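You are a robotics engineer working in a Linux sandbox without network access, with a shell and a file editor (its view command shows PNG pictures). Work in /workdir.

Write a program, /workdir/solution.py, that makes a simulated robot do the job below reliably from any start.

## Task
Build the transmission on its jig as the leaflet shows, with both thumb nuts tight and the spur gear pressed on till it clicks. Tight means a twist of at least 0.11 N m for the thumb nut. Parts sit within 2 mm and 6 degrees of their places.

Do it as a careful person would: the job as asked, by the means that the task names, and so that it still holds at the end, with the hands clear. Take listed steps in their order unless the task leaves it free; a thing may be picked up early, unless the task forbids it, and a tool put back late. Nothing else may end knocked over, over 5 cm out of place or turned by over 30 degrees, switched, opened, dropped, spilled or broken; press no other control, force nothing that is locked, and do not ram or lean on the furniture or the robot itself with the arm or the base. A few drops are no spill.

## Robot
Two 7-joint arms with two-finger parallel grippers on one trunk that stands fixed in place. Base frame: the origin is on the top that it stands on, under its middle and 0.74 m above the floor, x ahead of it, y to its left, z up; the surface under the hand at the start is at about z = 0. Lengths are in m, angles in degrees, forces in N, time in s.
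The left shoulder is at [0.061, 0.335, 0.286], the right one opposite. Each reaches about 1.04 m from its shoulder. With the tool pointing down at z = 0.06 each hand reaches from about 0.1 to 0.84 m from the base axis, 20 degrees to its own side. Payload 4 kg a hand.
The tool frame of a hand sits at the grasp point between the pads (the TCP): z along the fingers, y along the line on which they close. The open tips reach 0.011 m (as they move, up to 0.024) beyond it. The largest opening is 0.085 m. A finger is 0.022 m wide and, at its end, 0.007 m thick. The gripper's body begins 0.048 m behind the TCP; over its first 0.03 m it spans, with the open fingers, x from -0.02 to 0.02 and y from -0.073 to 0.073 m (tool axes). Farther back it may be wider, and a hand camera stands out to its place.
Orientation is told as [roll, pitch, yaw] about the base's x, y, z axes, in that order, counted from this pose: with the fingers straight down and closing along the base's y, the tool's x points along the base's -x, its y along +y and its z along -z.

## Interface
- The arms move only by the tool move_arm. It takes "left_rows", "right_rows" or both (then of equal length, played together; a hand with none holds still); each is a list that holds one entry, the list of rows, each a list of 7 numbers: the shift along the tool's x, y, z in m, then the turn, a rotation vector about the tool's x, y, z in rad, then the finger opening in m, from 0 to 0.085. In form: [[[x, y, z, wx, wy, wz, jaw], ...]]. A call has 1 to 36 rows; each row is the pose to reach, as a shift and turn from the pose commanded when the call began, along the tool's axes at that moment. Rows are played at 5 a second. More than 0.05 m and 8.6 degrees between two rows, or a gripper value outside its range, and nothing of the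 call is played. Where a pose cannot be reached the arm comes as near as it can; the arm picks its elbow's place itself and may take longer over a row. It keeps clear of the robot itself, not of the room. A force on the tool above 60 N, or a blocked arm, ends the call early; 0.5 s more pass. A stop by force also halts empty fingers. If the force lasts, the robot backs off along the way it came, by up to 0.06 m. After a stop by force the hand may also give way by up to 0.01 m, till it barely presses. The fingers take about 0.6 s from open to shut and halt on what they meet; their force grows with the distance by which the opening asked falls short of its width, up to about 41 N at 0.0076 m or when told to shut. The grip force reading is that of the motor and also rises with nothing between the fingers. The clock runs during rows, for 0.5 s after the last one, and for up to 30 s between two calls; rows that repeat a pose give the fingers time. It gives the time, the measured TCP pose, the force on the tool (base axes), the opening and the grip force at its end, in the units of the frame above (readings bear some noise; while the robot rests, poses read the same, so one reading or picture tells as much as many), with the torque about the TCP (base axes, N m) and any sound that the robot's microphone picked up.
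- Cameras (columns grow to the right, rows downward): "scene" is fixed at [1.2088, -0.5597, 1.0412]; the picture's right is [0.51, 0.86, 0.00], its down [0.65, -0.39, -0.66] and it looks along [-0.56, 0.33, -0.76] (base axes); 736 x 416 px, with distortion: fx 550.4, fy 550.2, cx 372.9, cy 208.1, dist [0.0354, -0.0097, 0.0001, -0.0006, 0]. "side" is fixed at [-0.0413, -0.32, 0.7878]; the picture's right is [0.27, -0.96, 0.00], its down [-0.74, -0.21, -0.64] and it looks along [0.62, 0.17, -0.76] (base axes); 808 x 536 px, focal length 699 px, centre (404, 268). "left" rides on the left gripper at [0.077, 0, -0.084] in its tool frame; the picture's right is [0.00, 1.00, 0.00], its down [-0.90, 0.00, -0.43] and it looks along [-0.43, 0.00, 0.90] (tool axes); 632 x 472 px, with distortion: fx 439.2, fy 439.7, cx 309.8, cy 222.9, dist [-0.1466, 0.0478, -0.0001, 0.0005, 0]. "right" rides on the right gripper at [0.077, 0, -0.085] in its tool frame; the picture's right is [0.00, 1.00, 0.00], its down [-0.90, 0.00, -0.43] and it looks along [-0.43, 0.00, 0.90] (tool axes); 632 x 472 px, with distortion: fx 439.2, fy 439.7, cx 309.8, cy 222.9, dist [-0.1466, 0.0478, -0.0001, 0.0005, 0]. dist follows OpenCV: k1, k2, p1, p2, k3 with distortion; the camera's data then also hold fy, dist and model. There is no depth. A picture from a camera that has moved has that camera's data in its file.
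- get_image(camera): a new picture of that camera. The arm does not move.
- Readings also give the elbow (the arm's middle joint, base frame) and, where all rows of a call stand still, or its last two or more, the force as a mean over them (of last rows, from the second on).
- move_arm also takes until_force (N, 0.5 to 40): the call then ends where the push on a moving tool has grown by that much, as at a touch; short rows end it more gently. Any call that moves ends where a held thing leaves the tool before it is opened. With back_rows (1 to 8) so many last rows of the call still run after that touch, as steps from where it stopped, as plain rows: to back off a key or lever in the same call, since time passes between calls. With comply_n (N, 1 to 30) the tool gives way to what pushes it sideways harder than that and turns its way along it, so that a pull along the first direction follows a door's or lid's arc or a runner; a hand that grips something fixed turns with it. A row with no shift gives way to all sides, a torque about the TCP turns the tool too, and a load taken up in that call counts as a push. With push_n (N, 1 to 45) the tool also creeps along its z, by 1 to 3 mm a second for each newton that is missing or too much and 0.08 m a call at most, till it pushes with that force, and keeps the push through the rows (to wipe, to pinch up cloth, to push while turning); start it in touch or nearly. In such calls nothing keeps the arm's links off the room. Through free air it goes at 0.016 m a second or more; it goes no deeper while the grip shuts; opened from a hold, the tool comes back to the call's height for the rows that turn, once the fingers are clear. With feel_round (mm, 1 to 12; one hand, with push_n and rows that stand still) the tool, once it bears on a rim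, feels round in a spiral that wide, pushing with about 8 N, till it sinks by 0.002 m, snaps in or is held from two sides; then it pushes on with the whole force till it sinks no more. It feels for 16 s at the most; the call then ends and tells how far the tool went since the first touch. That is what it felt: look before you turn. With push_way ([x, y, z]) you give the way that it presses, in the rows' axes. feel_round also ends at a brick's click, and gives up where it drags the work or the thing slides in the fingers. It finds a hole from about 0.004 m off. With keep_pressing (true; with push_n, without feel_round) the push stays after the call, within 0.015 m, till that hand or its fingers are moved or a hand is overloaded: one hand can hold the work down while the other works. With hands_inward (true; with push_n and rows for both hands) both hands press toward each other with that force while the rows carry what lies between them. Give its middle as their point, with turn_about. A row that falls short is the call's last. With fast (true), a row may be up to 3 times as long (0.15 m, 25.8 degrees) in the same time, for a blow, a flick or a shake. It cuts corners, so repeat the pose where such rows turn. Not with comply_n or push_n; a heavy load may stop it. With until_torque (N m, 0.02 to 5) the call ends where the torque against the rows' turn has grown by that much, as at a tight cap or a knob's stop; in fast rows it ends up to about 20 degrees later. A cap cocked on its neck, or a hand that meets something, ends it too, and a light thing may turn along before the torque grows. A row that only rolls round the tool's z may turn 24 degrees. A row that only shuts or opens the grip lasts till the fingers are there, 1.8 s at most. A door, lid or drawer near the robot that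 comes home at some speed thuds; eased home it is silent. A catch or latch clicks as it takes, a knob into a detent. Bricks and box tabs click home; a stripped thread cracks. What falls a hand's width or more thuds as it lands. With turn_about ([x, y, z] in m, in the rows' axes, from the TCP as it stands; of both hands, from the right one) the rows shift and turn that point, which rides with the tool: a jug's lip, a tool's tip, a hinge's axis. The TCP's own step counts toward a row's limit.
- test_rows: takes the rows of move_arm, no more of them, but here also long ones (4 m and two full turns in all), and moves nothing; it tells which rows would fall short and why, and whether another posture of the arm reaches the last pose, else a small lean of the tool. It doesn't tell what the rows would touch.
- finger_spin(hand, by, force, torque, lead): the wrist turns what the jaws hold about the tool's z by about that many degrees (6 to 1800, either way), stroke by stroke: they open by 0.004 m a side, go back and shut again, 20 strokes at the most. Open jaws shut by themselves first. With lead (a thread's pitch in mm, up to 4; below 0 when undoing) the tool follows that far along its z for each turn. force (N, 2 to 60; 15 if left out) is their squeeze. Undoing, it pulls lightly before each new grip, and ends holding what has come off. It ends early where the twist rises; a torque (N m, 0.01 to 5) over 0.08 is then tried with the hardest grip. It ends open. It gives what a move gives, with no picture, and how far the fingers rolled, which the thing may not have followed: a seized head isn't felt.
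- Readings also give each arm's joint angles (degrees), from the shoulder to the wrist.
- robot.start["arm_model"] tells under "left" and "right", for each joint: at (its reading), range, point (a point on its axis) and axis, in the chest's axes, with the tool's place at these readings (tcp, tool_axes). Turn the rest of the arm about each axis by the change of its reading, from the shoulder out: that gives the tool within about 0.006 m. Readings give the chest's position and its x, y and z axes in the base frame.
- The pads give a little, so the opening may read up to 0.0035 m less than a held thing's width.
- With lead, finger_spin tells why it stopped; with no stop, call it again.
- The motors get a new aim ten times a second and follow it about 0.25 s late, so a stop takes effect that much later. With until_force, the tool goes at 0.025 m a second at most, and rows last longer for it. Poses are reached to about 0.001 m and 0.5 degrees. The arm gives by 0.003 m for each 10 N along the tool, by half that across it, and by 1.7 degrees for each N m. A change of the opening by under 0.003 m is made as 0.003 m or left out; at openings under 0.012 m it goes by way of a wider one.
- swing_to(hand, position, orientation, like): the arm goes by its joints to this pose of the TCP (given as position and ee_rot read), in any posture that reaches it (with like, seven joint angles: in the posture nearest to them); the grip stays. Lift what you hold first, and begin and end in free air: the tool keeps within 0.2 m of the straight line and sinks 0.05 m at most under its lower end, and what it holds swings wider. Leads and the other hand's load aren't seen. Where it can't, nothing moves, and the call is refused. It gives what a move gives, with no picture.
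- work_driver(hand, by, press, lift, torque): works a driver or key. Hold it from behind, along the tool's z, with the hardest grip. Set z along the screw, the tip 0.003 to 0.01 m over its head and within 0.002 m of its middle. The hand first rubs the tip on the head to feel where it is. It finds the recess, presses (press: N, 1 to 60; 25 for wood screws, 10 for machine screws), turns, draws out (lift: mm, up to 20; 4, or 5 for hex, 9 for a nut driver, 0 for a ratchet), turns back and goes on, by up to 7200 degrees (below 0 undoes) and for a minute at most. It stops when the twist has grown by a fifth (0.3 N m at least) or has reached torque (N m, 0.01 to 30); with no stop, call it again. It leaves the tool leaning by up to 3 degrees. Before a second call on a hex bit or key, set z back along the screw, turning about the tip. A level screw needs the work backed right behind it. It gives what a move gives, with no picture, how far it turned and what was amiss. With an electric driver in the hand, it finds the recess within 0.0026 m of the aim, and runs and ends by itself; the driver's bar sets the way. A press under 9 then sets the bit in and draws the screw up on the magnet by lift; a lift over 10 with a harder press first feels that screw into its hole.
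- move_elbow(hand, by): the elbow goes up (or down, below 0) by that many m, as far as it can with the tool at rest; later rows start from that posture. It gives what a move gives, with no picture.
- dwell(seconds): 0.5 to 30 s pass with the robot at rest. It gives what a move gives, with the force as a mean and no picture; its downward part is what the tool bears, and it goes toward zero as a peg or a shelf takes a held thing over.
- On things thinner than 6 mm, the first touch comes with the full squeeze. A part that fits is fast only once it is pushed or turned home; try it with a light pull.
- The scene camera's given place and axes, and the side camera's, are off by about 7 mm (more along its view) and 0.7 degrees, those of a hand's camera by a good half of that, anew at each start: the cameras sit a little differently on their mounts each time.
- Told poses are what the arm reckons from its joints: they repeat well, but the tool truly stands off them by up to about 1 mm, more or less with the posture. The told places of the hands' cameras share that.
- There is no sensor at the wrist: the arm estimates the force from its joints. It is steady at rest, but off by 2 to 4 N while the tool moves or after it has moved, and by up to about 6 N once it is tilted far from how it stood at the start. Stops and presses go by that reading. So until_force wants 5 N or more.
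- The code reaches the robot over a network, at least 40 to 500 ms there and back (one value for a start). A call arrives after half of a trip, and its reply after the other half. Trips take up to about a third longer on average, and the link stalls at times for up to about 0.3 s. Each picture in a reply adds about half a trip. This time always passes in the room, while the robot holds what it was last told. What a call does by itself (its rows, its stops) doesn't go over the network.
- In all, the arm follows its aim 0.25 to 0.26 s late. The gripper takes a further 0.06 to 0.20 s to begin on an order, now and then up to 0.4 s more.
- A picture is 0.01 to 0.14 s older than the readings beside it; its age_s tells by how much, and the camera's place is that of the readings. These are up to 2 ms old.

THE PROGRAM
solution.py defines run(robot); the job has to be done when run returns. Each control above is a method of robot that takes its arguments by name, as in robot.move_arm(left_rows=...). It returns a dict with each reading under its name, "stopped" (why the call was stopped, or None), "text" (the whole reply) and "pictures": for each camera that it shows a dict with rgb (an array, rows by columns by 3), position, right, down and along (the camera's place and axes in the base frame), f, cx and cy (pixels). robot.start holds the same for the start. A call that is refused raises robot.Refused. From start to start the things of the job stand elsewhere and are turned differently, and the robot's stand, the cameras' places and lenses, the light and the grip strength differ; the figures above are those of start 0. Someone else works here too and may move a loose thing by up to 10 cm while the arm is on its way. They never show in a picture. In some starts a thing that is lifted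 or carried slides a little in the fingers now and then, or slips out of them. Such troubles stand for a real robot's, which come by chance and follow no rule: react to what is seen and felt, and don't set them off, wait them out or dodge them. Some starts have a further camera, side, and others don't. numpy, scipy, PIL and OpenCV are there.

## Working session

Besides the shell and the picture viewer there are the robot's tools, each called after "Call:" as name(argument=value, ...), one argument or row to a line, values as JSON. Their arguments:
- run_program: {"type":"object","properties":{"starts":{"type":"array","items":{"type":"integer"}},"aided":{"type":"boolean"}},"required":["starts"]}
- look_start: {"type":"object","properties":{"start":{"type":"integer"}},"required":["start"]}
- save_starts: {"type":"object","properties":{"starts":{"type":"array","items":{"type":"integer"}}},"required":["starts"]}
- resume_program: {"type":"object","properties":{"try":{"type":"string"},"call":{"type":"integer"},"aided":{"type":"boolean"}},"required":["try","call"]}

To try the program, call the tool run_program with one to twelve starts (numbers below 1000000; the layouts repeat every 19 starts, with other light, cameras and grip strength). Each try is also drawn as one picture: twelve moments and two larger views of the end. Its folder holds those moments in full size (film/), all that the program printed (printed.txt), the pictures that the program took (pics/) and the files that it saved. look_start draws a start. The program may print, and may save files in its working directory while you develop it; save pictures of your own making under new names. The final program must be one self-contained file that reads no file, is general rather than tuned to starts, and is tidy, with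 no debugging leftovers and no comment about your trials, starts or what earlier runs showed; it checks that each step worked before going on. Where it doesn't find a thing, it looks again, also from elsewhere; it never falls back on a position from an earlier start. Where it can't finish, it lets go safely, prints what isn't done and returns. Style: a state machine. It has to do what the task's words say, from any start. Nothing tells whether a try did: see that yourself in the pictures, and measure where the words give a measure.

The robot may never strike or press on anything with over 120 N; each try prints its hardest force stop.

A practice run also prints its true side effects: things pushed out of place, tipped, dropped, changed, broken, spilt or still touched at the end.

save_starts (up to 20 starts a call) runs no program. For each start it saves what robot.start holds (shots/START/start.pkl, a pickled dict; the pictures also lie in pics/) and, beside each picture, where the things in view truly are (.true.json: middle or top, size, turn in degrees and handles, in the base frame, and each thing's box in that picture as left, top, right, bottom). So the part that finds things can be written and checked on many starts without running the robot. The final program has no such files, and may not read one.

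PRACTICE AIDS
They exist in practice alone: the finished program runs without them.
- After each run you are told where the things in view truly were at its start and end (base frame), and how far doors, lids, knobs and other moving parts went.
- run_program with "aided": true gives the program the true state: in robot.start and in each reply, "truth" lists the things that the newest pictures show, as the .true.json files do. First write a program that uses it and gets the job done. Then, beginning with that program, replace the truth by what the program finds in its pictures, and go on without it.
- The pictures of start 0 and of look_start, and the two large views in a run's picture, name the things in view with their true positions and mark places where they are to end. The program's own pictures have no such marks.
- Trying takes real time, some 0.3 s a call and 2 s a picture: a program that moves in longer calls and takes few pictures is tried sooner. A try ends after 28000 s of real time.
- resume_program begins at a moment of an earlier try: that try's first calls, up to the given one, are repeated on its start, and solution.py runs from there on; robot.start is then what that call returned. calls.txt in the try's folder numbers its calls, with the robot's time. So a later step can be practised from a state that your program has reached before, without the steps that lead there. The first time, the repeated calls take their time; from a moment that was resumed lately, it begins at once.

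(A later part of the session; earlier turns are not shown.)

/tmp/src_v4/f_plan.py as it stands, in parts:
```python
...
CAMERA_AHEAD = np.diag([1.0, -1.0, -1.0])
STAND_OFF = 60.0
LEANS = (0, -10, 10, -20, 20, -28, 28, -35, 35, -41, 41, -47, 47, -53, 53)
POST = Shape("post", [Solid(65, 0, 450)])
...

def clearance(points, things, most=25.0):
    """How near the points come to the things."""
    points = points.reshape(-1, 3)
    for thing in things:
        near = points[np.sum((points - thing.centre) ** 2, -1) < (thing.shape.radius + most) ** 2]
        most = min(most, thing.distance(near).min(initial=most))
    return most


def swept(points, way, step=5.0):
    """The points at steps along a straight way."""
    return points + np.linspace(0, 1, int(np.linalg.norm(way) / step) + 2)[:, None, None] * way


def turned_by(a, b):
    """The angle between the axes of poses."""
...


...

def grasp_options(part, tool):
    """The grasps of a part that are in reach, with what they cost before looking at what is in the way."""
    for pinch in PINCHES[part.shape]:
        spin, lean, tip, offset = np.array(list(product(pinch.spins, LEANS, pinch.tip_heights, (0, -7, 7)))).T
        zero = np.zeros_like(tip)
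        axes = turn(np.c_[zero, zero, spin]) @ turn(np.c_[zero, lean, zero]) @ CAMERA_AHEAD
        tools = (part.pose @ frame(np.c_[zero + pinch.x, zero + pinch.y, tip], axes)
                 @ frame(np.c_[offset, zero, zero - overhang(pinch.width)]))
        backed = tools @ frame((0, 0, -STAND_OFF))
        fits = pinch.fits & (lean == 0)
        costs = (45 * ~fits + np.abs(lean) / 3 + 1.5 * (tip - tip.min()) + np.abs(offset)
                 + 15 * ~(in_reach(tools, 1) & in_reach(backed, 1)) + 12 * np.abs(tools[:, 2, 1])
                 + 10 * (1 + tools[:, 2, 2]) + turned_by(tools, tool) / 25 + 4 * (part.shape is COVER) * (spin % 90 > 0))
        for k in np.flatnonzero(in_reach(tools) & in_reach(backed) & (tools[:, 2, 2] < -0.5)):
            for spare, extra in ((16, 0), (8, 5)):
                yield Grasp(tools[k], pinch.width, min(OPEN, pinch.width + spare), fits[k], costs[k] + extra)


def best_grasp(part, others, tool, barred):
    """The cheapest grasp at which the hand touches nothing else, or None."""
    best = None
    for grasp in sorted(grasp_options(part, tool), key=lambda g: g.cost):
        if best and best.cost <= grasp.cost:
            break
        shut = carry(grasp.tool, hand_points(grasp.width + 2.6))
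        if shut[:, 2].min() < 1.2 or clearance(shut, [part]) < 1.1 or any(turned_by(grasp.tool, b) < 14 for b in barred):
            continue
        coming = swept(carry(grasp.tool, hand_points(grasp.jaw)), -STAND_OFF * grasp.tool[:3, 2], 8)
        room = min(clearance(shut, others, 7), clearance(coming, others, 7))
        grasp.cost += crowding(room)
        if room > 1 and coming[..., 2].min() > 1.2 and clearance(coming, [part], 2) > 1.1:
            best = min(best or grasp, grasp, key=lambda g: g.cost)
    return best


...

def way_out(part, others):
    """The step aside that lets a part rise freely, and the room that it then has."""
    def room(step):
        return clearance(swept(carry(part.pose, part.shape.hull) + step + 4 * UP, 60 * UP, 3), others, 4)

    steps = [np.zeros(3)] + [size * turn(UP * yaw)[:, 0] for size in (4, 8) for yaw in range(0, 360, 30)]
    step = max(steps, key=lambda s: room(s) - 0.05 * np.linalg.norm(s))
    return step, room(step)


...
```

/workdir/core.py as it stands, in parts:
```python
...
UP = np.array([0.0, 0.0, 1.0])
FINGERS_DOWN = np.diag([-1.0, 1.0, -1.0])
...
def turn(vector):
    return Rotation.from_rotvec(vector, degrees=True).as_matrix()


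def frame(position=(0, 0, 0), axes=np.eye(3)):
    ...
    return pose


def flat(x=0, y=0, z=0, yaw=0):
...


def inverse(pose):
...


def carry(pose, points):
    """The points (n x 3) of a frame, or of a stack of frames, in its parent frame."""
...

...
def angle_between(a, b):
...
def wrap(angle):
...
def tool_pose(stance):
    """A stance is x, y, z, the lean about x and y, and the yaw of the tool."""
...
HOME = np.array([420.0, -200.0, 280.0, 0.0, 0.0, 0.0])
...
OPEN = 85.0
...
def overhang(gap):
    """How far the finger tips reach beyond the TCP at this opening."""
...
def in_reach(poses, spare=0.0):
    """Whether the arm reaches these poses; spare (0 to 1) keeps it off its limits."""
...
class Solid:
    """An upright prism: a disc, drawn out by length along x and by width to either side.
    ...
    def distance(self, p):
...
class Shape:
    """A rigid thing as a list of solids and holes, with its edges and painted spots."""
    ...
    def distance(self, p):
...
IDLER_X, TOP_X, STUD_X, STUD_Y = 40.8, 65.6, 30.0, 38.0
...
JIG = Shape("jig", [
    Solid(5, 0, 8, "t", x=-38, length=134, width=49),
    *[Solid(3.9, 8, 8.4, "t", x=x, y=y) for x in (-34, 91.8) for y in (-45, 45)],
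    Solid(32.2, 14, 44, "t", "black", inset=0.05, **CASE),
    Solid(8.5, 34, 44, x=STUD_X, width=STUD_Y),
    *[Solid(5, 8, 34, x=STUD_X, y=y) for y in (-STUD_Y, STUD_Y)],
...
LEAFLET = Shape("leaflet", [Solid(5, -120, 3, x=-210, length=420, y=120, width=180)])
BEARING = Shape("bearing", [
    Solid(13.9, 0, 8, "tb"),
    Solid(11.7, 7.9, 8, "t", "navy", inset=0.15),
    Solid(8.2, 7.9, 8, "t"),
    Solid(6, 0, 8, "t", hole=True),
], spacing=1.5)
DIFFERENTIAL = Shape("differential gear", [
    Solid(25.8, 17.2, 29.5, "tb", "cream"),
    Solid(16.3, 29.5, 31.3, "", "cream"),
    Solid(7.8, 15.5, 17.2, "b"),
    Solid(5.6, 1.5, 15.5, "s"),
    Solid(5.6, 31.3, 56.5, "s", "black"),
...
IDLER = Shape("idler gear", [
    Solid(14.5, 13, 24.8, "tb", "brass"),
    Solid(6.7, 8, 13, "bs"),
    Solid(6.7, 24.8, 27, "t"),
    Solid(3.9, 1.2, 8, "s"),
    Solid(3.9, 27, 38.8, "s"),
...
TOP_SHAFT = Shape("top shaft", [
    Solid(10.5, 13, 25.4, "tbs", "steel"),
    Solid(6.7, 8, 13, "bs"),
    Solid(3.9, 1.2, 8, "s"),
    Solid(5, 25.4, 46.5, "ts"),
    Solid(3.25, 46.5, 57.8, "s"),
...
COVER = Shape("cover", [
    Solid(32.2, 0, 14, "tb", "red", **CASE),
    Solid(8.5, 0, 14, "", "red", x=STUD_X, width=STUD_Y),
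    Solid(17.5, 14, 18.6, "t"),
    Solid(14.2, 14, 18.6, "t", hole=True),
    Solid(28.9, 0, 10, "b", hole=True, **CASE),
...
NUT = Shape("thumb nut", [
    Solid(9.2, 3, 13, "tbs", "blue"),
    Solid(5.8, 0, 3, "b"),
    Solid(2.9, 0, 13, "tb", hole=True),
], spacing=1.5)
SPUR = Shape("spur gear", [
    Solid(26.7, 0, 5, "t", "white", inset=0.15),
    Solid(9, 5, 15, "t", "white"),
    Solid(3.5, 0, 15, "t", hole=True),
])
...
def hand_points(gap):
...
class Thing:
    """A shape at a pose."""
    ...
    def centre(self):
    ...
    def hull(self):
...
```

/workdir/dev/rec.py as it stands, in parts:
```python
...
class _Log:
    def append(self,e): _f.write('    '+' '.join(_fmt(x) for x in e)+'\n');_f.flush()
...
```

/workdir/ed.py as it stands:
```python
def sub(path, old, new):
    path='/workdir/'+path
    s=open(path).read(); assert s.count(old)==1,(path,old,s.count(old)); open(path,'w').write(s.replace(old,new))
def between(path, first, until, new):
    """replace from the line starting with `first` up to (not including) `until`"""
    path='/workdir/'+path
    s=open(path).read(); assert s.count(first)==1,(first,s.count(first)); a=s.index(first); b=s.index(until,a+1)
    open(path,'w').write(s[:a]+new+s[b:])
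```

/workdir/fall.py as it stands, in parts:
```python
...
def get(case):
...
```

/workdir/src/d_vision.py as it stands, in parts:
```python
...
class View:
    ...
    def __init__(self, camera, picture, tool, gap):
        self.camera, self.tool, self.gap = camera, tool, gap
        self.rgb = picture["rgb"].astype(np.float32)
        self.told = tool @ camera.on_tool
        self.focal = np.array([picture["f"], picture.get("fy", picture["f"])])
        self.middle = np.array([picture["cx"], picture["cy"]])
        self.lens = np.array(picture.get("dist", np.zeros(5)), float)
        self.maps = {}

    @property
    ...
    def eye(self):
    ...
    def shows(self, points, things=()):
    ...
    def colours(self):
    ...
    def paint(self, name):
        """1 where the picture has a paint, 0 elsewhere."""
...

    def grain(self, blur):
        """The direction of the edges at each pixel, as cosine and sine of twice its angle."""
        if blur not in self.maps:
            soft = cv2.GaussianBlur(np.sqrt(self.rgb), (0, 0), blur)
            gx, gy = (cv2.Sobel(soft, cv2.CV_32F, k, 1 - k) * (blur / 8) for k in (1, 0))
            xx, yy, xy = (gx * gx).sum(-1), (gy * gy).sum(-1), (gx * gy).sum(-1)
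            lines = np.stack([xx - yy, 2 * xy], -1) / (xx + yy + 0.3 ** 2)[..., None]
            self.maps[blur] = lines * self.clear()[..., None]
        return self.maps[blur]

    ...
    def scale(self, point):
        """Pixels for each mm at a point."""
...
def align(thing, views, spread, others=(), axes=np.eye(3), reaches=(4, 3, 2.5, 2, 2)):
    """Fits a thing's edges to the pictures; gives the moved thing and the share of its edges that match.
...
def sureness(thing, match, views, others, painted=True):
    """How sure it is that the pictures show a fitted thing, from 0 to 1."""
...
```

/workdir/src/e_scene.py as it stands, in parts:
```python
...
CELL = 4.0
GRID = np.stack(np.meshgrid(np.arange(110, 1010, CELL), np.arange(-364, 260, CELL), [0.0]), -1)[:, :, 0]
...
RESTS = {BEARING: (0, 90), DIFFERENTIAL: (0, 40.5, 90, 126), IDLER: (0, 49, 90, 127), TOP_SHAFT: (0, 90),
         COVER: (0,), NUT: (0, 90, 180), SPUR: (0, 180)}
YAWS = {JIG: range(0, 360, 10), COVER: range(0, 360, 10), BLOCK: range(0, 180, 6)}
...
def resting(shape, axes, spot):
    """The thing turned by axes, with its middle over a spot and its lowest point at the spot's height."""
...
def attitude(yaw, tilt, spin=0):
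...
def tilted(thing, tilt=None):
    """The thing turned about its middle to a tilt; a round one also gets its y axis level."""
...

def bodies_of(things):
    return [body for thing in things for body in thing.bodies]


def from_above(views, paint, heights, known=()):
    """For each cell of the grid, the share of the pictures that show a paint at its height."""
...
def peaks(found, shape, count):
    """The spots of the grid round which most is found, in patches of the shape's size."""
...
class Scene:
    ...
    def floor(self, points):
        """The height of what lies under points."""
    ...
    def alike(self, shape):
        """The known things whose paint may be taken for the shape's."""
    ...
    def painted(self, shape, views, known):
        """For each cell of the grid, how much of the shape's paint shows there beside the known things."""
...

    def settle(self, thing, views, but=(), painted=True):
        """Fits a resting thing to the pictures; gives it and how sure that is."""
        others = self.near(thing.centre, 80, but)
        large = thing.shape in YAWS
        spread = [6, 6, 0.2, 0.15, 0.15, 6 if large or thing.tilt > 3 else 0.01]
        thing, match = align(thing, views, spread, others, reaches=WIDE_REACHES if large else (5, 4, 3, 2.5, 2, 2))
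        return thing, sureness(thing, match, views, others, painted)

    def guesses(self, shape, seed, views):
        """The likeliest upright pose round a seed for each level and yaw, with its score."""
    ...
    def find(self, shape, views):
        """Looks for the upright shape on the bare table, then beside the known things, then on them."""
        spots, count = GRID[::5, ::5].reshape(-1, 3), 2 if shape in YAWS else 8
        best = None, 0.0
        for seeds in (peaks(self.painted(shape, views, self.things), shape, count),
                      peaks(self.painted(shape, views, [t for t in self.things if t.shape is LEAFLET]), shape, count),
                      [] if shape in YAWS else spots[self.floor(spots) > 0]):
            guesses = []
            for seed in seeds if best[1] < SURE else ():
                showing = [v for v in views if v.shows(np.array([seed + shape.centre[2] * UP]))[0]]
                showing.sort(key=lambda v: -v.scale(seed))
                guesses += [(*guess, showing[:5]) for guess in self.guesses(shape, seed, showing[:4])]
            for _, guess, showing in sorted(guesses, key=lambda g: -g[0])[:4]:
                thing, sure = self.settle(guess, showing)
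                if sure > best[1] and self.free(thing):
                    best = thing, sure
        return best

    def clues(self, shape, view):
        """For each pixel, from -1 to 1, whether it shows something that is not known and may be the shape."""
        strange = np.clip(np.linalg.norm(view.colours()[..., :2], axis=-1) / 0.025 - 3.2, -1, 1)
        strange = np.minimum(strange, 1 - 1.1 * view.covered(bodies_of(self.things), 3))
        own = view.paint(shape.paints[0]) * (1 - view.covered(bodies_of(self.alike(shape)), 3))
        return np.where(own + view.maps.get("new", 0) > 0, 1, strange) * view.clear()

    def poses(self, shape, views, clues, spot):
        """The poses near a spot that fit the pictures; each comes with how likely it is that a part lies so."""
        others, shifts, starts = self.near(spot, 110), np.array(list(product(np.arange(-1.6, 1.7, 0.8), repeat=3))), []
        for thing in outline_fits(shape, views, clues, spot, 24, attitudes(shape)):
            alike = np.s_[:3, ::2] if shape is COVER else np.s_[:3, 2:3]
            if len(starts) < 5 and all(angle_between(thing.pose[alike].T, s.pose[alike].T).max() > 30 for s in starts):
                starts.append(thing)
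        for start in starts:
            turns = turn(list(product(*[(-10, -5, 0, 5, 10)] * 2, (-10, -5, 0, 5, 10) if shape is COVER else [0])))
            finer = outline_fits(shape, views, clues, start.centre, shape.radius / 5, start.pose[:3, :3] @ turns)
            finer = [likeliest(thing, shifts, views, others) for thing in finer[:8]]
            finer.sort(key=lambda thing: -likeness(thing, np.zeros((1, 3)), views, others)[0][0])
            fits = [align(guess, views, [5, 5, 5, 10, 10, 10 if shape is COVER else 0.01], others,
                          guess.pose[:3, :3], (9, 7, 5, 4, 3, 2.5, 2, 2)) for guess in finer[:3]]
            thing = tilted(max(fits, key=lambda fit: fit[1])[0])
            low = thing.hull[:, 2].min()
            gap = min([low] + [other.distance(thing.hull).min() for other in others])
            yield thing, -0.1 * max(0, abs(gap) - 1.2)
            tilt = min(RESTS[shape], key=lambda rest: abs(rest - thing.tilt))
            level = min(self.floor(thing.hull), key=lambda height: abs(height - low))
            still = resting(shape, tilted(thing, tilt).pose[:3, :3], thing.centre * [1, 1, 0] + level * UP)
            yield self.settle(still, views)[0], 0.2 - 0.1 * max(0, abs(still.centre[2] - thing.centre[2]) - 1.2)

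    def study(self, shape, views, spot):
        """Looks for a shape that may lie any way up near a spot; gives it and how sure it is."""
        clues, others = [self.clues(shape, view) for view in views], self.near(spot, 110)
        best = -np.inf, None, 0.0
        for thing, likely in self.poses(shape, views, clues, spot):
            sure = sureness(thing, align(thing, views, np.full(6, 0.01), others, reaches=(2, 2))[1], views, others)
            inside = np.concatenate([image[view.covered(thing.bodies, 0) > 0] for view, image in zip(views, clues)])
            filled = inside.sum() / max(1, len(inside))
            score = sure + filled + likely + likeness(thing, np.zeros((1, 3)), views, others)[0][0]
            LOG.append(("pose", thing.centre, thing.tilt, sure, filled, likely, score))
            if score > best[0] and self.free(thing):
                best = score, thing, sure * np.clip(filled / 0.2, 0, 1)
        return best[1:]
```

View /workdir/v/a.png

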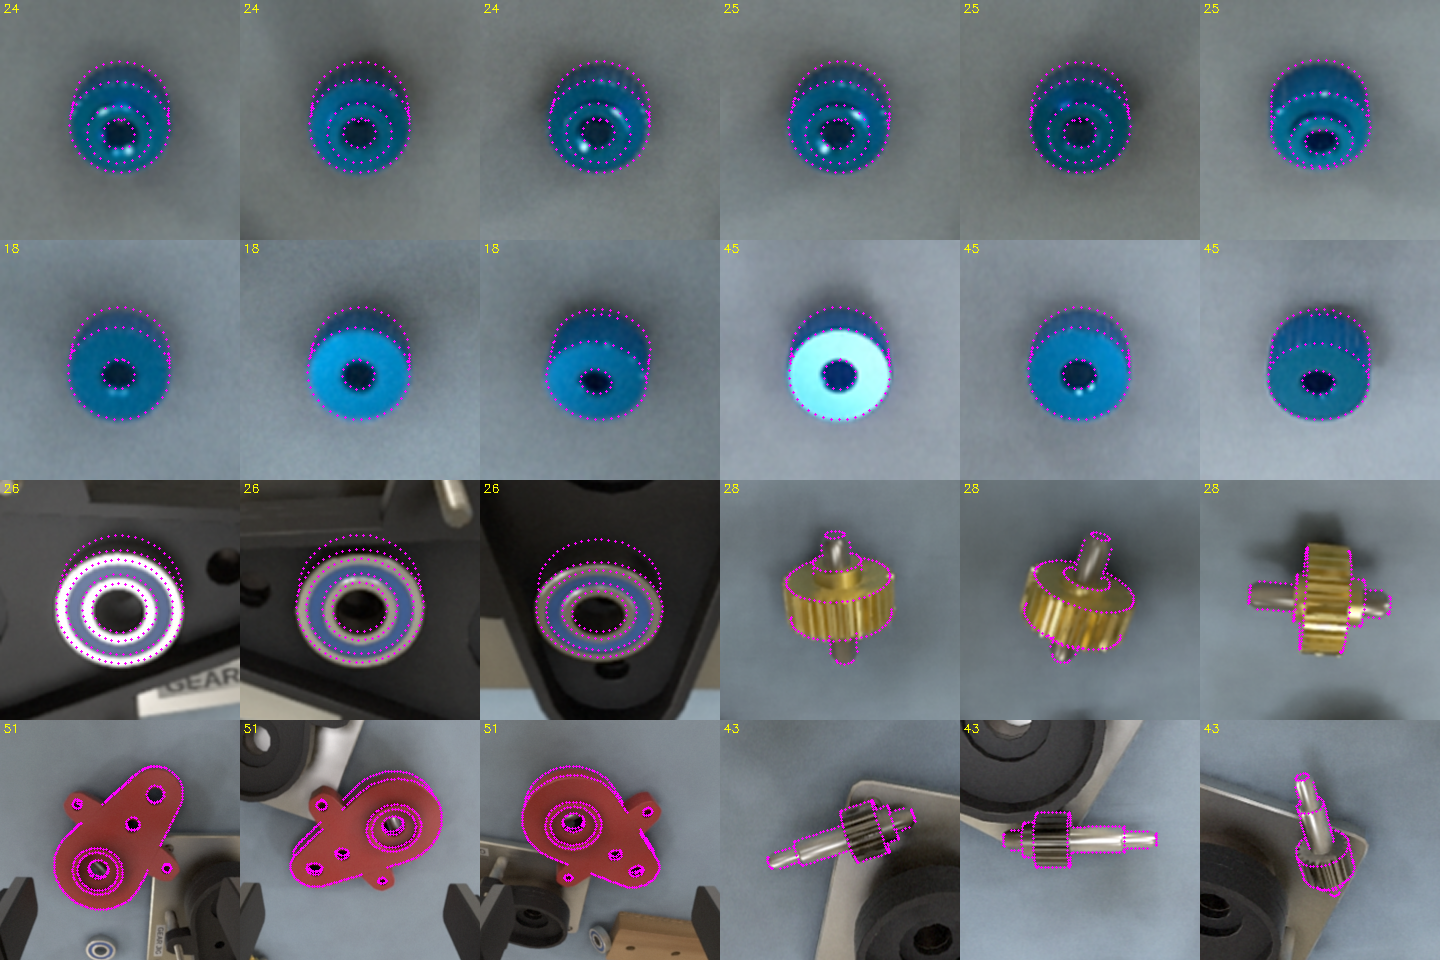

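```bash
cd /workdir && python3 - <<'EOF'
from ed import *
# --- scene: carry the sureness along
sub('src/e_scene.py','''"""The poses near a spot that fit the pictures; each comes with how likely it is that a part lies so."""''',
 '''"""The poses near a spot that fit the pictures, each with how sure it is and how well it would lie so."""''')
between('src/e_scene.py','            thing = tilted(max(fits','            tilt = min(RESTS','''            thing, match = max(fits, key=lambda fit: fit[1])
            thing, low = tilted(thing), thing.hull[:, 2].min()
            gap = min([low] + [other.distance(thing.hull).min() for other in others])
            yield thing, sureness(thing, match, views, others), -0.1 * max(0, abs(gap) - 1.2)
''')
sub('src/e_scene.py','yield self.settle(still, views)[0], 0.2','yield *self.settle(still, views), 0.2')
sub('src/e_scene.py','''        for thing, likely in self.poses(shape, views, clues, spot):
            sure = sureness(thing, align(thing, views, np.full(6, 0.01), others, reaches=(2, 2))[1], views, others)
''','''        for thing, sure, likely in self.poses(shape, views, clues, spot):
''')
sub('src/e_scene.py','COVER: (0,), NUT','COVER: (0, 176), NUT')
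sub('src/e_scene.py','''                showing = [v for v in views if v.shows(np.array([seed + shape.centre[2] * UP]))[0]]
                showing.sort(key=lambda v: -v.scale(seed))
                guesses += [(*guess, showing[:5]) for guess in self.guesses(shape, seed, showing[:4])]
            for _, guess, showing in sorted(guesses, key=lambda g: -g[0])[:4]:
                thing, sure = self.settle(guess, showing)
''','''                guesses += self.guesses(shape, seed, showing(views, seed + shape.centre[2] * UP)[:4])
            for _, guess in sorted(guesses, key=lambda g: -g[0])[:4]:
                thing, sure = self.settle(guess, showing(views, guess.centre)[:5])
''')
sub('src/e_scene.py','def bodies_of(things):','''def showing(views, point):
    """The pictures that show a point, the nearest first."""
    return sorted([view for view in views if view.shows(point[None])[0]], key=lambda view: -view.scale(point))


def bodies_of(things):''')
sub('src/e_scene.py','''view.maps.get("new", 0)''','''view.paint("new")''')
sub('src/e_scene.py','''    def settle(self, thing,''','''    def leads(self, shape, views):
        """The spots where the shape's paint, or something new, shows beside the known things."""
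        new = from_above([view for view in views if view.paint("new").any()], "new", self.floor(GRID) + 10)
        return peaks(np.maximum(new, self.painted(shape, views, self.alike(shape))), shape, 3)

    def settle(self, thing,''')
# --- vision: change map
sub('src/d_vision.py','''        self.maps = {}
''','''        self.maps = {"new": np.zeros(self.rgb.shape[:2], np.float32)}
''')
sub('src/d_vision.py','''    def grain(self, blur):''','''    def compare(self, before, where):
        """Gives the paint "new" to those pixels where this picture is unlike an earlier one from the same place."""
        then, now, window = before.colours(), self.colours(), np.ones((5, 5))
        apart = np.maximum(now - cv2.dilate(then, window), cv2.erode(then, window) - now)
        self.maps["new"] = where * (apart > [0.1, 0.1, 0.3]).any(-1)

    def grain(self, blur):''')
# --- planner
between('src/f_plan.py','LEANS = (0','def clearance(','''STEEPEST = 65.0
LEANS = (0, -10, 10, -20, 20, -28, 28, -35, 35, -41, 41, -47, 47, -53, 53)
ALL_ROUND = tuple(range(-180, 180, 9))
POST = Shape("post", [Solid(65, 0, 450)])
ROBOT_POSTS = [Thing(POST, flat(x, y)) for x, y in ((0, 0), (60, -335), (60, 335))]

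# The greatest tilt from which a part that is let go falls onto its underside.
TOPPLES = {BEARING: 45, COVER: 68, NUT: 24, SPUR: 68}


@dataclass
class Pinch:
    """Where the pads can pinch a shape: their tips lie at some depth beyond a point at one of some heights.

    fits tells whether the part can go into its seat from this pinch, if the tool does not lean.
    """
    width: float
    heights: tuple
    spins: tuple = tuple(range(0, 360, 15))
    x: float = 0.0
    y: float = 0.0
    fits: bool = True
    leans: tuple = LEANS
    depths: tuple = (0,)


def rolling(width, heights, depths, **more):
    """A pinch across the widest disc, from any side, to turn a part over."""
    return Pinch(width, heights, fits=False, leans=ALL_ROUND, depths=depths, **more)


PINCHES = {
    BEARING: [Pinch(27.5, (3.2, 4.4)), rolling(27.5, (4,), (2, 5, 9))],
    DIFFERENTIAL: [Pinch(11.1, (36, 40, 45, 49)), rolling(51.5, (23.4,), (4, 8, 12))],
    IDLER: [Pinch(8.0, (29.3, 31.5, 34)), rolling(28.5, (19,), (3, 6, 9))],
    TOP_SHAFT: [Pinch(9.9, (31, 35, 39, 41.5)), rolling(20.0, (19.2,), (3, 7))],
    COVER: [Pinch(64.9, (2.5, 5, 8), (0, -10, 10)),
            Pinch(64.9, (2.5, 5, 8), (180, 170, 190), fits=False),
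            *[Pinch(17.0, (2.5, 5, 8), (spin,), STUD_X, y, False) for y in (-37, 37) for spin in (90, 270)],
            *[rolling(64.9, (7,), (2, 6, 10), spins=(spin,)) for spin in (0, 180)]],
    NUT: [Pinch(18.6, (4, 6, 8.5)), rolling(18.6, (6, 10), (1.5, 4))],
    SPUR: [Pinch(17.7, (7, 9, 11)), rolling(53.4, (2.5,), (3, 6, 9))],
}


@dataclass
class Grasp:
    """left is the least tilt in which the part can be set down from this grasp; below 0 it can be fitted."""
    tool: np.ndarray
    width: float
    jaw: float
    left: float
    cost: float

    @property
    def stand_off(self):
        return self.tool @ frame((0, 0, -STAND_OFF))


''')
between('src/f_plan.py','def grasp_options(','def best_grasp(','''def releases(shape, in_hand, width):
    """The tilts in which a held part can be set down, least first, each with the part over the origin."""
    lean = np.degrees(np.arctan2(-in_hand[0, 2], -in_hand[2, 2]))
    for tilt in sorted({*RESTS[shape], *np.linspace(0, TOPPLES.get(shape, 0), 5)}):
        for pitch in sorted({wrap(tilt - lean), wrap(-tilt - lean)}, key=abs):
            if abs(pitch) <= STEEPEST:
                part = resting(shape, turn([0, pitch, 0]) @ FINGERS_DOWN @ in_hand[:3, :3], np.zeros(3))
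                if carry(part.pose @ inverse(in_hand), hand_points(width))[:, 2].min() > 1.5:
                    yield tilt, part


@lru_cache
def pinches_of(shape):
    """All pinches of a shape in its own frame: the tool's poses, the widths, the tilts left and the costs."""
    table = []
    for pinch in PINCHES[shape]:
        spins = frame((pinch.x, pinch.y, 0), turn(np.outer(pinch.spins, UP)))
        for lean, height, depth, offset in product(pinch.leans, pinch.heights, pinch.depths, (0, -7, 7)):
            tools = (spins @ frame(height * UP, turn([0, lean, 0]) @ CAMERA_AHEAD)
                     @ frame((offset, 0, depth - overhang(pinch.width))))
            left = -1 if pinch.fits and lean == 0 else next(releases(shape, inverse(tools[0]), pinch.width), [None])[0]
            if left is not None and clearance(carry(tools[0], hand_points(pinch.width + 2.6)), [Thing(shape, np.eye(4))]) > 1.1:
                shallow = max(pinch.depths) - depth if any(pinch.depths) else height - min(pinch.heights)
                cost = (left >= 0) * (45 + 0.6 * left + min(abs(lean), 60) / 3) + 1.5 * shallow + abs(offset)
                table += [(tool, pinch.width, left, cost + 4 * (shape is COVER and spin % 90 > 0))
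                          for tool, spin in zip(tools, pinch.spins)]
    return [np.array(column) for column in zip(*table)]


def grasp_options(part, tool):
    """The grasps of a part that are in reach, with what they cost before looking at what is in the way."""
    tools, widths, lefts, costs = pinches_of(part.shape)
    tools = part.pose @ tools
    backed = tools @ frame((0, 0, -STAND_OFF))
    costs = (costs + 15 * ~(in_reach(tools, 1) & in_reach(backed, 1)) + 12 * np.abs(tools[:, 2, 1])
             + 10 * (1 + tools[:, 2, 2]) + turned_by(tools, tool) / 25)
    for k in np.flatnonzero(in_reach(tools) & in_reach(backed) & (angle_between(tools[:, :3, 2], -UP) < STEEPEST)):
        for spare, extra in ((16, 0), (8, 5)):
            yield Grasp(tools[k], widths[k], min(OPEN, widths[k] + spare), lefts[k], costs[k] + extra)


''')
sub('src/f_plan.py','''if shut[:, 2].min() < 1.2 or clearance(shut, [part]) < 1.1 or any(''','''if shut[:, 2].min() < 1.2 or any(''')
sub('src/f_plan.py','def way_out(part, others):','''def set_downs(shape, in_hand, width, here, bare, things):
    """Tool poses that set a held part down on a free spot from where a better grasp takes it, with how it then lies."""
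    spots = GRID[::6, ::6][minimum_filter(bare, int(2 * shape.radius / CELL) + 6)[::6, ::6]]
    spots = spots[(spots[:, 0] > 360) & (spots[:, 0] < 700) & (np.abs(spots[:, 1] + 140) < 140)]
    room = np.min([thing.distance(spots[:, None] + np.outer([4, 20, 40], UP)).min(1) for thing in things], 0)
    costs = np.linalg.norm(spots - here[:3, 3], axis=1) / 30 + np.maximum(0, 50 + shape.radius - room)
    body = np.r_[hand_points(width + 12), carry(in_hand, shape.hull)]
    for tilt, part in releases(shape, in_hand, width):
        rest = max(rest for rest in RESTS[shape] if rest <= tilt)
        for spot in spots[np.argsort(costs)[:24:2]]:
            poses = frame(spot, turn(np.outer(range(0, 360, 20), UP))) @ part.pose
            for pose in sorted(poses, key=lambda pose: turned_by(pose @ inverse(in_hand), here)):
                tool = pose @ inverse(in_hand)
                ways = np.array([tool, frame(45 * UP) @ tool, tool @ frame((0, 0, -STAND_OFF))])
                if in_reach(ways, 1).all() and clearance(swept(carry(tool, body), 45 * UP, 15), things) > 12:
                    lying = resting(shape, tilted(Thing(shape, pose), rest).pose[:3, :3], spot)
                    grasp = best_grasp(lying, things, tool, [])
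                    if grasp and grasp.left < rest and (rest > 0 or grasp.cost < 15):
                        yield tool, lying


def way_out(part, others):''')
EOF
cat > t_plan.py <<'EOF'
from fall import *
import time,sys
rng=np.random.default_rng(0)
jig=Thing(JIG,flat(515,-70));leaf=Thing(LEAFLET,flat(560,120)@frame(axes=turn([63,0,0])));things=[jig,leaf]+ROBOT_POSTS
bare=np.ones(GRID.shape[:2],bool)
for shape,tilts in RESTS.items():
    t0=time.time();n=len(pinches_of(shape)[0]);print(shape.name,n,'%.1fs'%(time.time()-t0))
    for tilt in tilts[1:]:
        out=[]
        for trial in range(4):
            spot=np.array([rng.uniform(330,760),rng.uniform(-290,-190),0]);part=resting(shape,attitude(rng.uniform(0,360),tilt),spot);tool=tool_pose(HOME);seq=[];t0=time.time()
            for k in range(5):
                g=best_grasp(part,things,tool,[])
                if not g: seq.append('NOGRASP');break
                if g.left<0: break
                ih=inverse(g.tool)@part.pose
                nx=next(set_downs(shape,ih,g.width,g.tool,bare,things),None)
                if not nx: seq.append('NOSPOT');break
                tool,part=nx
                seq.append('w%.0f[%.0f>%.0f]%.0f/%.0f'%(g.width,angle_between(g.tool[:3,2],-UP),angle_between(tool[:3,2],-UP),g.left,Thing(shape,tool@ih).tilt))
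            out.append(' '.join(seq)+' %.0fs'%(time.time()-t0))
        print('  ',tilt,' | '.join(out),flush=True)
EOF
export OMP_NUM_THREADS=1 OPENBLAS_NUM_THREADS=1; python3 build.py && time python3 t_plan.py 2>&1 | cut -c1-250 | head -70
```

```text
1655 lines
bearing 8256 0.1s
   90 w28[18>61]11/11 0s | w28[63>17]11/11 0s | w28[40>30]22/22 0s | w28[0>56]34/34 0s
differential gear 11952 0.2s
   40.5  0s | w52[10>36]0/0 0s |  0s | w52[16>27]0/0 0s
   90 w52[27>63]0/0 0s | w52[63>27]0/0 0s | w52[27>63]0/0 0s | w52[54>36]0/0 0s
   126 w52[27>58]40/41 0s | w52[27>58]40/41 0s | w52[27>58]40/41 0s | w52[27>58]40/41 0s
idler gear 1944 0.2s
   49  0s | w8[41>10]0/0 0s | w8[30>20]0/0 0s | w8[22>41]0/0 0s
   90 w8[37>53]0/0 0s | w8[43>47]0/0 0s | w8[43>47]0/0 0s | w8[51>41]0/0 0s
   127 w28[31>9]90/90 w8[43>47]0/0 0s | w28[37>41]49/49 0s | w28[37>41]49/49 0s | w28[37>41]49/49 w8[39>10]0/0 0s
top shaft 3744 0.1s
   90 w10[43>47]0/0 0s | w10[55>35]0/0 0s | NOGRASP 0s | NOGRASP 0s
cover 1222 0.8s
   176 w65[50>58]68/68 0s | w65[4>4]176/176 w65[50>58]68/68 0s | w65[4>4]176/176 w65[58>58]68/68 0s | w65[4>4]176/176 w65[50>58]68/68 0s
thumb nut 11832 0.2s
   90 w19[0>0]90/90 w19[9>63]18/18 0s | w19[43>41]6/6 0s | w19[9>63]18/18 0s | w19[36>42]12/12 0s
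   180 NOSPOT 7s | NOSPOT 6s | NOSPOT 6s | NOSPOT 7s
spur gear 8760 0.1s
   180 w53[63>49]68/68 0s | w53[63>49]68/68 0s | w53[63>49]68/68 0s | w53[63>49]68/68 0s
real	0m31.337s
user	0m30.876s
sys	0m0.456s
```

```bash
cd /workdir && python3 - <<'EOF'
from ed import *
sub('src/f_plan.py','''# The greatest tilt from which a part that is let go falls onto its underside.
TOPPLES = {BEARING: 45, COVER: 68, NUT: 24, SPUR: 68}''','''# Tilts from which a part that is let go settles into the next lower one in which it lies still.
TOPPLES = {BEARING: (15, 30, 45), COVER: (20, 40, 55, 68), NUT: (8, 16, 24, 100, 110), SPUR: (20, 40, 55, 68)}''')
sub('src/f_plan.py','rolling(28.5,','rolling(29.0,')
sub('src/f_plan.py','rolling(20.0,','rolling(21.0,')
sub('src/f_plan.py','rolling(51.5,','rolling(51.6,')
between('src/f_plan.py','def releases(','def grasp_options(','''def slant(tools):
    return angle_between(tools[..., :3, 2], -UP)


def releases(shape, in_hand, width):
    """The tilts in which a held part can be set down, least first, each with the tool's pose over the spot."""
    lean = np.degrees(np.arctan2(-in_hand[0, 2], -in_hand[2, 2]))
    for tilt in sorted(RESTS[shape] + TOPPLES.get(shape, ())):
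        for pitch in sorted({wrap(tilt - lean), wrap(-tilt - lean)}, key=abs):
            part = resting(shape, turn([0, pitch, 0]) @ FINGERS_DOWN @ in_hand[:3, :3], np.zeros(3))
            tool = part.pose @ inverse(in_hand)
            if abs(pitch) <= STEEPEST and carry(tool, hand_points(width))[:, 2].min() > 1.5:
                yield tilt, tool


@lru_cache
def pinches_of(shape):
    """All pinches of a shape in its own frame: the tool's poses, the widths, the tilts left and the costs."""
    table = []
    for pinch in PINCHES[shape]:
        spins = frame((pinch.x, pinch.y, 0), turn(np.outer(pinch.spins, UP)))
        for lean, height, depth, offset in product(pinch.leans, pinch.heights, pinch.depths, (0, -7, 7)):
            tools = (spins @ frame(height * UP, turn([0, lean, 0]) @ CAMERA_AHEAD)
                     @ frame((offset, 0, depth - overhang(pinch.width))))
            left, release = next(releases(shape, inverse(tools[0]), pinch.width), (None, None))
            if left is None or shape.distance(carry(tools[0], hand_points(pinch.width + 2.6))).min() < 1.1:
                continue
            cost = abs(offset) + 1.5 * (max(pinch.depths) - depth + 4 if depth else height - min(pinch.heights))
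            if pinch.fits and lean == 0:
                left = -1
            else:
                cost += 45 + 0.6 * left + (slant(release) / 16) ** 2
            table += [(tool, pinch.width, left, cost + 4 * (shape is COVER and spin % 90 > 0))
                      for tool, spin in zip(tools, pinch.spins)]
    return [np.array(column) for column in zip(*table)]


''')
sub('src/f_plan.py','+ 10 * (1 + tools[:, 2, 2]) +','+ (slant(tools) / 16) ** 2 +')
sub('src/f_plan.py','(angle_between(tools[:, :3, 2], -UP) < STEEPEST)','(slant(tools) < STEEPEST)')
between('src/f_plan.py','    for tilt, part in releases(shape, in_hand, width):\n        rest','def way_out(','''    for tilt, release in releases(shape, in_hand, width):
        rest = max(rest for rest in RESTS[shape] if rest <= tilt)
        for spot in spots[np.argsort(costs)[:24:2]]:
            tools = frame(spot, turn(np.outer(range(0, 360, 20), UP))) @ release
            for tool in tools[np.argsort(turned_by(tools, here))]:
                ways = np.array([tool, frame(45 * UP) @ tool, tool @ frame((0, 0, -STAND_OFF))])
                if in_reach(ways, 1).all() and clearance(swept(carry(tool, body), 45 * UP, 15), things) > 12:
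                    lying = resting(shape, tilted(Thing(shape, tool @ in_hand), rest).pose[:3, :3], spot)
                    grasp = best_grasp(lying, things, tool, [])
                    if grasp and grasp.left < rest and (rest > 0 or grasp.cost < 15):
                        yield tool, lying


''')
EOF
export OMP_NUM_THREADS=1 OPENBLAS_NUM_THREADS=1; python3 build.py && time python3 t_plan.py 2>&1 | cut -c1-250 | head -70
```

```text
1662 lines
bearing 8184 0.1s
   90 w28[9>51]30/30 0s | w28[43>32]15/15 0s | w28[40>23]30/30 0s | w28[0>60]30/30 0s
differential gear 11952 0.2s
   40.5  0s | w11[11>35]0/0 0s |  0s | w11[6>35]0/0 0s
   90 w52[27>63]0/0 0s | w52[45>45]0/0 0s | w52[27>63]0/0 0s | w52[36>54]0/0 0s
   126 w52[36>50]40/40 0s | w52[45>40]40/40 0s | w52[45>40]40/40 0s | w52[45>40]40/40 0s
idler gear 9888 0.2s
   49  0s | w8[39>10]0/0 0s | w8[23>28]0/0 0s | w29[13>36]0/0 0s
   90 w29[27>63]0/0 0s | w8[43>47]0/0 0s | w8[43>47]0/0 0s | w8[45>47]0/0 0s
   127 w29[23>59]49/49 0s | w29[37>41]49/49 0s | w29[37>41]49/49 0s | w29[37>41]49/49 w8[39>10]0/0 0s
top shaft 7392 0.1s
   90 w10[43>47]0/0 0s | w10[43>47]0/0 0s | w21[0>0]90/90 w21[27>63]0/0 0s | w21[0>0]90/90 w10[45>47]0/0 0s
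cover 1222 0.8s
   176 w65[59>62]55/55 0s | w65[4>4]176/176 w65[50>58]68/68 0s | w65[4>4]176/176 w65[58>58]68/68 0s | w65[4>4]176/176 w65[50>58]68/68 0s
thumb nut 13080 0.2s
   90 w19[0>0]90/90 w19[43>31]16/16 0s | w19[43>31]16/16 0s | w19[9>65]16/16 0s | w19[37>29]24/24 0s
   180 w19[54>16]110/110 w19[43>31]16/16 0s | w19[54>16]110/110 w19[43>31]16/16 0s | w19[45>25]110/110 w19[43>31]16/16 0s | w19[54>16]110/110 w19[43>31]16/16 0s
spur gear 8760 0.1s
   180 w53[63>49]68/68 0s | w53[63>49]68/68 0s | w53[63>49]68/68 0s | w53[63>49]68/68 0s
real	0m7.129s
user	0m6.985s
sys	0m0.140s
```

```bash
cd /workdir && python3 - <<'EOF'
import glob,re,numpy as np
for name in ('cover','idler gear','top shaft','differential gear'):
  print(name)
  n=0
  for f in sorted(glob.glob('runs/020_*/trace.txt')+glob.glob('runs/017_*/trace.txt')):
    on=False;seq=[]
    for l in open(f):
        if l.startswith('['):
            on=f'] {name}: offer' in l
        if on and l.startswith('    down'):
            v=list(map(float,re.findall(r'-?\d+\.\d*',l)));seq.append('%.0f:%.1f'%(v[2],v[5]))
        if on and l.startswith('    height'):
            n+=1
            if n<=(14 if name=='cover' else 6): print('  ',f[5:16],' '.join(seq),'H',l.split()[1])
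            seq=[]
EOF
```

```text
cover
   017_start0/  H [
   017_start11  H [
   017_start14  H [
   017_start15  H [
   017_start3/  H [-0.35
   017_start7/  H [
   017_start8/  H [
   017_start9/  H [
   020_start0/ 35:0.5 33:-0.5 30:0.1 28:0.2 25:0.2 23:-0.3 21:-0.1 18:0.2 15:0.3 12:-0.3 10:-0.2 8:0.0 5:-0.6 3:0.2 0:0.5 -1:3.9 H 43.36
   020_start1/ 35:0.3 33:0.3 30:-0.2 27:0.7 25:-0.1 23:-0.2 20:0.1 18:-0.4 15:0.1 12:-0.6 10:0.3 7:0.2 5:-0.6 3:0.4 0:-0.6 -0:3.0 H 43.79
   020_start10 35:1.2 32:-0.2 30:0.1 28:0.0 25:-0.4 22:-0.9 20:-1.6 17:-0.1 15:0.3 13:0.1 10:-1.0 8:0.5 5:-0.6 2:-0.1 0:1.0 -0:4.7 H 43.69
   020_start12 34:0.3 32:0.8 30:-0.1 27:0.2 25:0.3 22:0.3 20:0.2 17:0.6 15:1.3 12:1.0 10:0.8 8:0.9 5:0.4 2:0.9 -0:0.8 -0:4.0 H 43.51
   020_start15 35:0.8 33:0.5 30:0.6 28:0.7 25:2.1 25:4.5 23:6.2 21:7.6 18:8.5 15:7.3 13:7.6 13:11.6 H 56.92
   020_start3/ 35:-0.6 33:-0.6 30:-0.1 27:0.0 25:0.1 23:-0.1 20:0.3 18:0.2 15:0.3 12:0.2 10:0.1 8:-0.2 5:-0.3 2:0.0 0:0.0 -0:3.4 H 43.77
idler gear
   017_start0/  H [
   017_start11  H [
   017_start11  H [
   017_start14  H [
   017_start15  H [
   017_start3/  H [-0.34
top shaft
   017_start0/  H [
   017_start11  H [
   017_start14  H [
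   017_start15  H [
   017_start3/  H [
   017_start7/  H [
differential gear
   017_start0/  H [-0.12
   017_start11  H [
   017_start14  H [
   017_start15  H [
   017_start3/  H [
   017_start7/  H [
```

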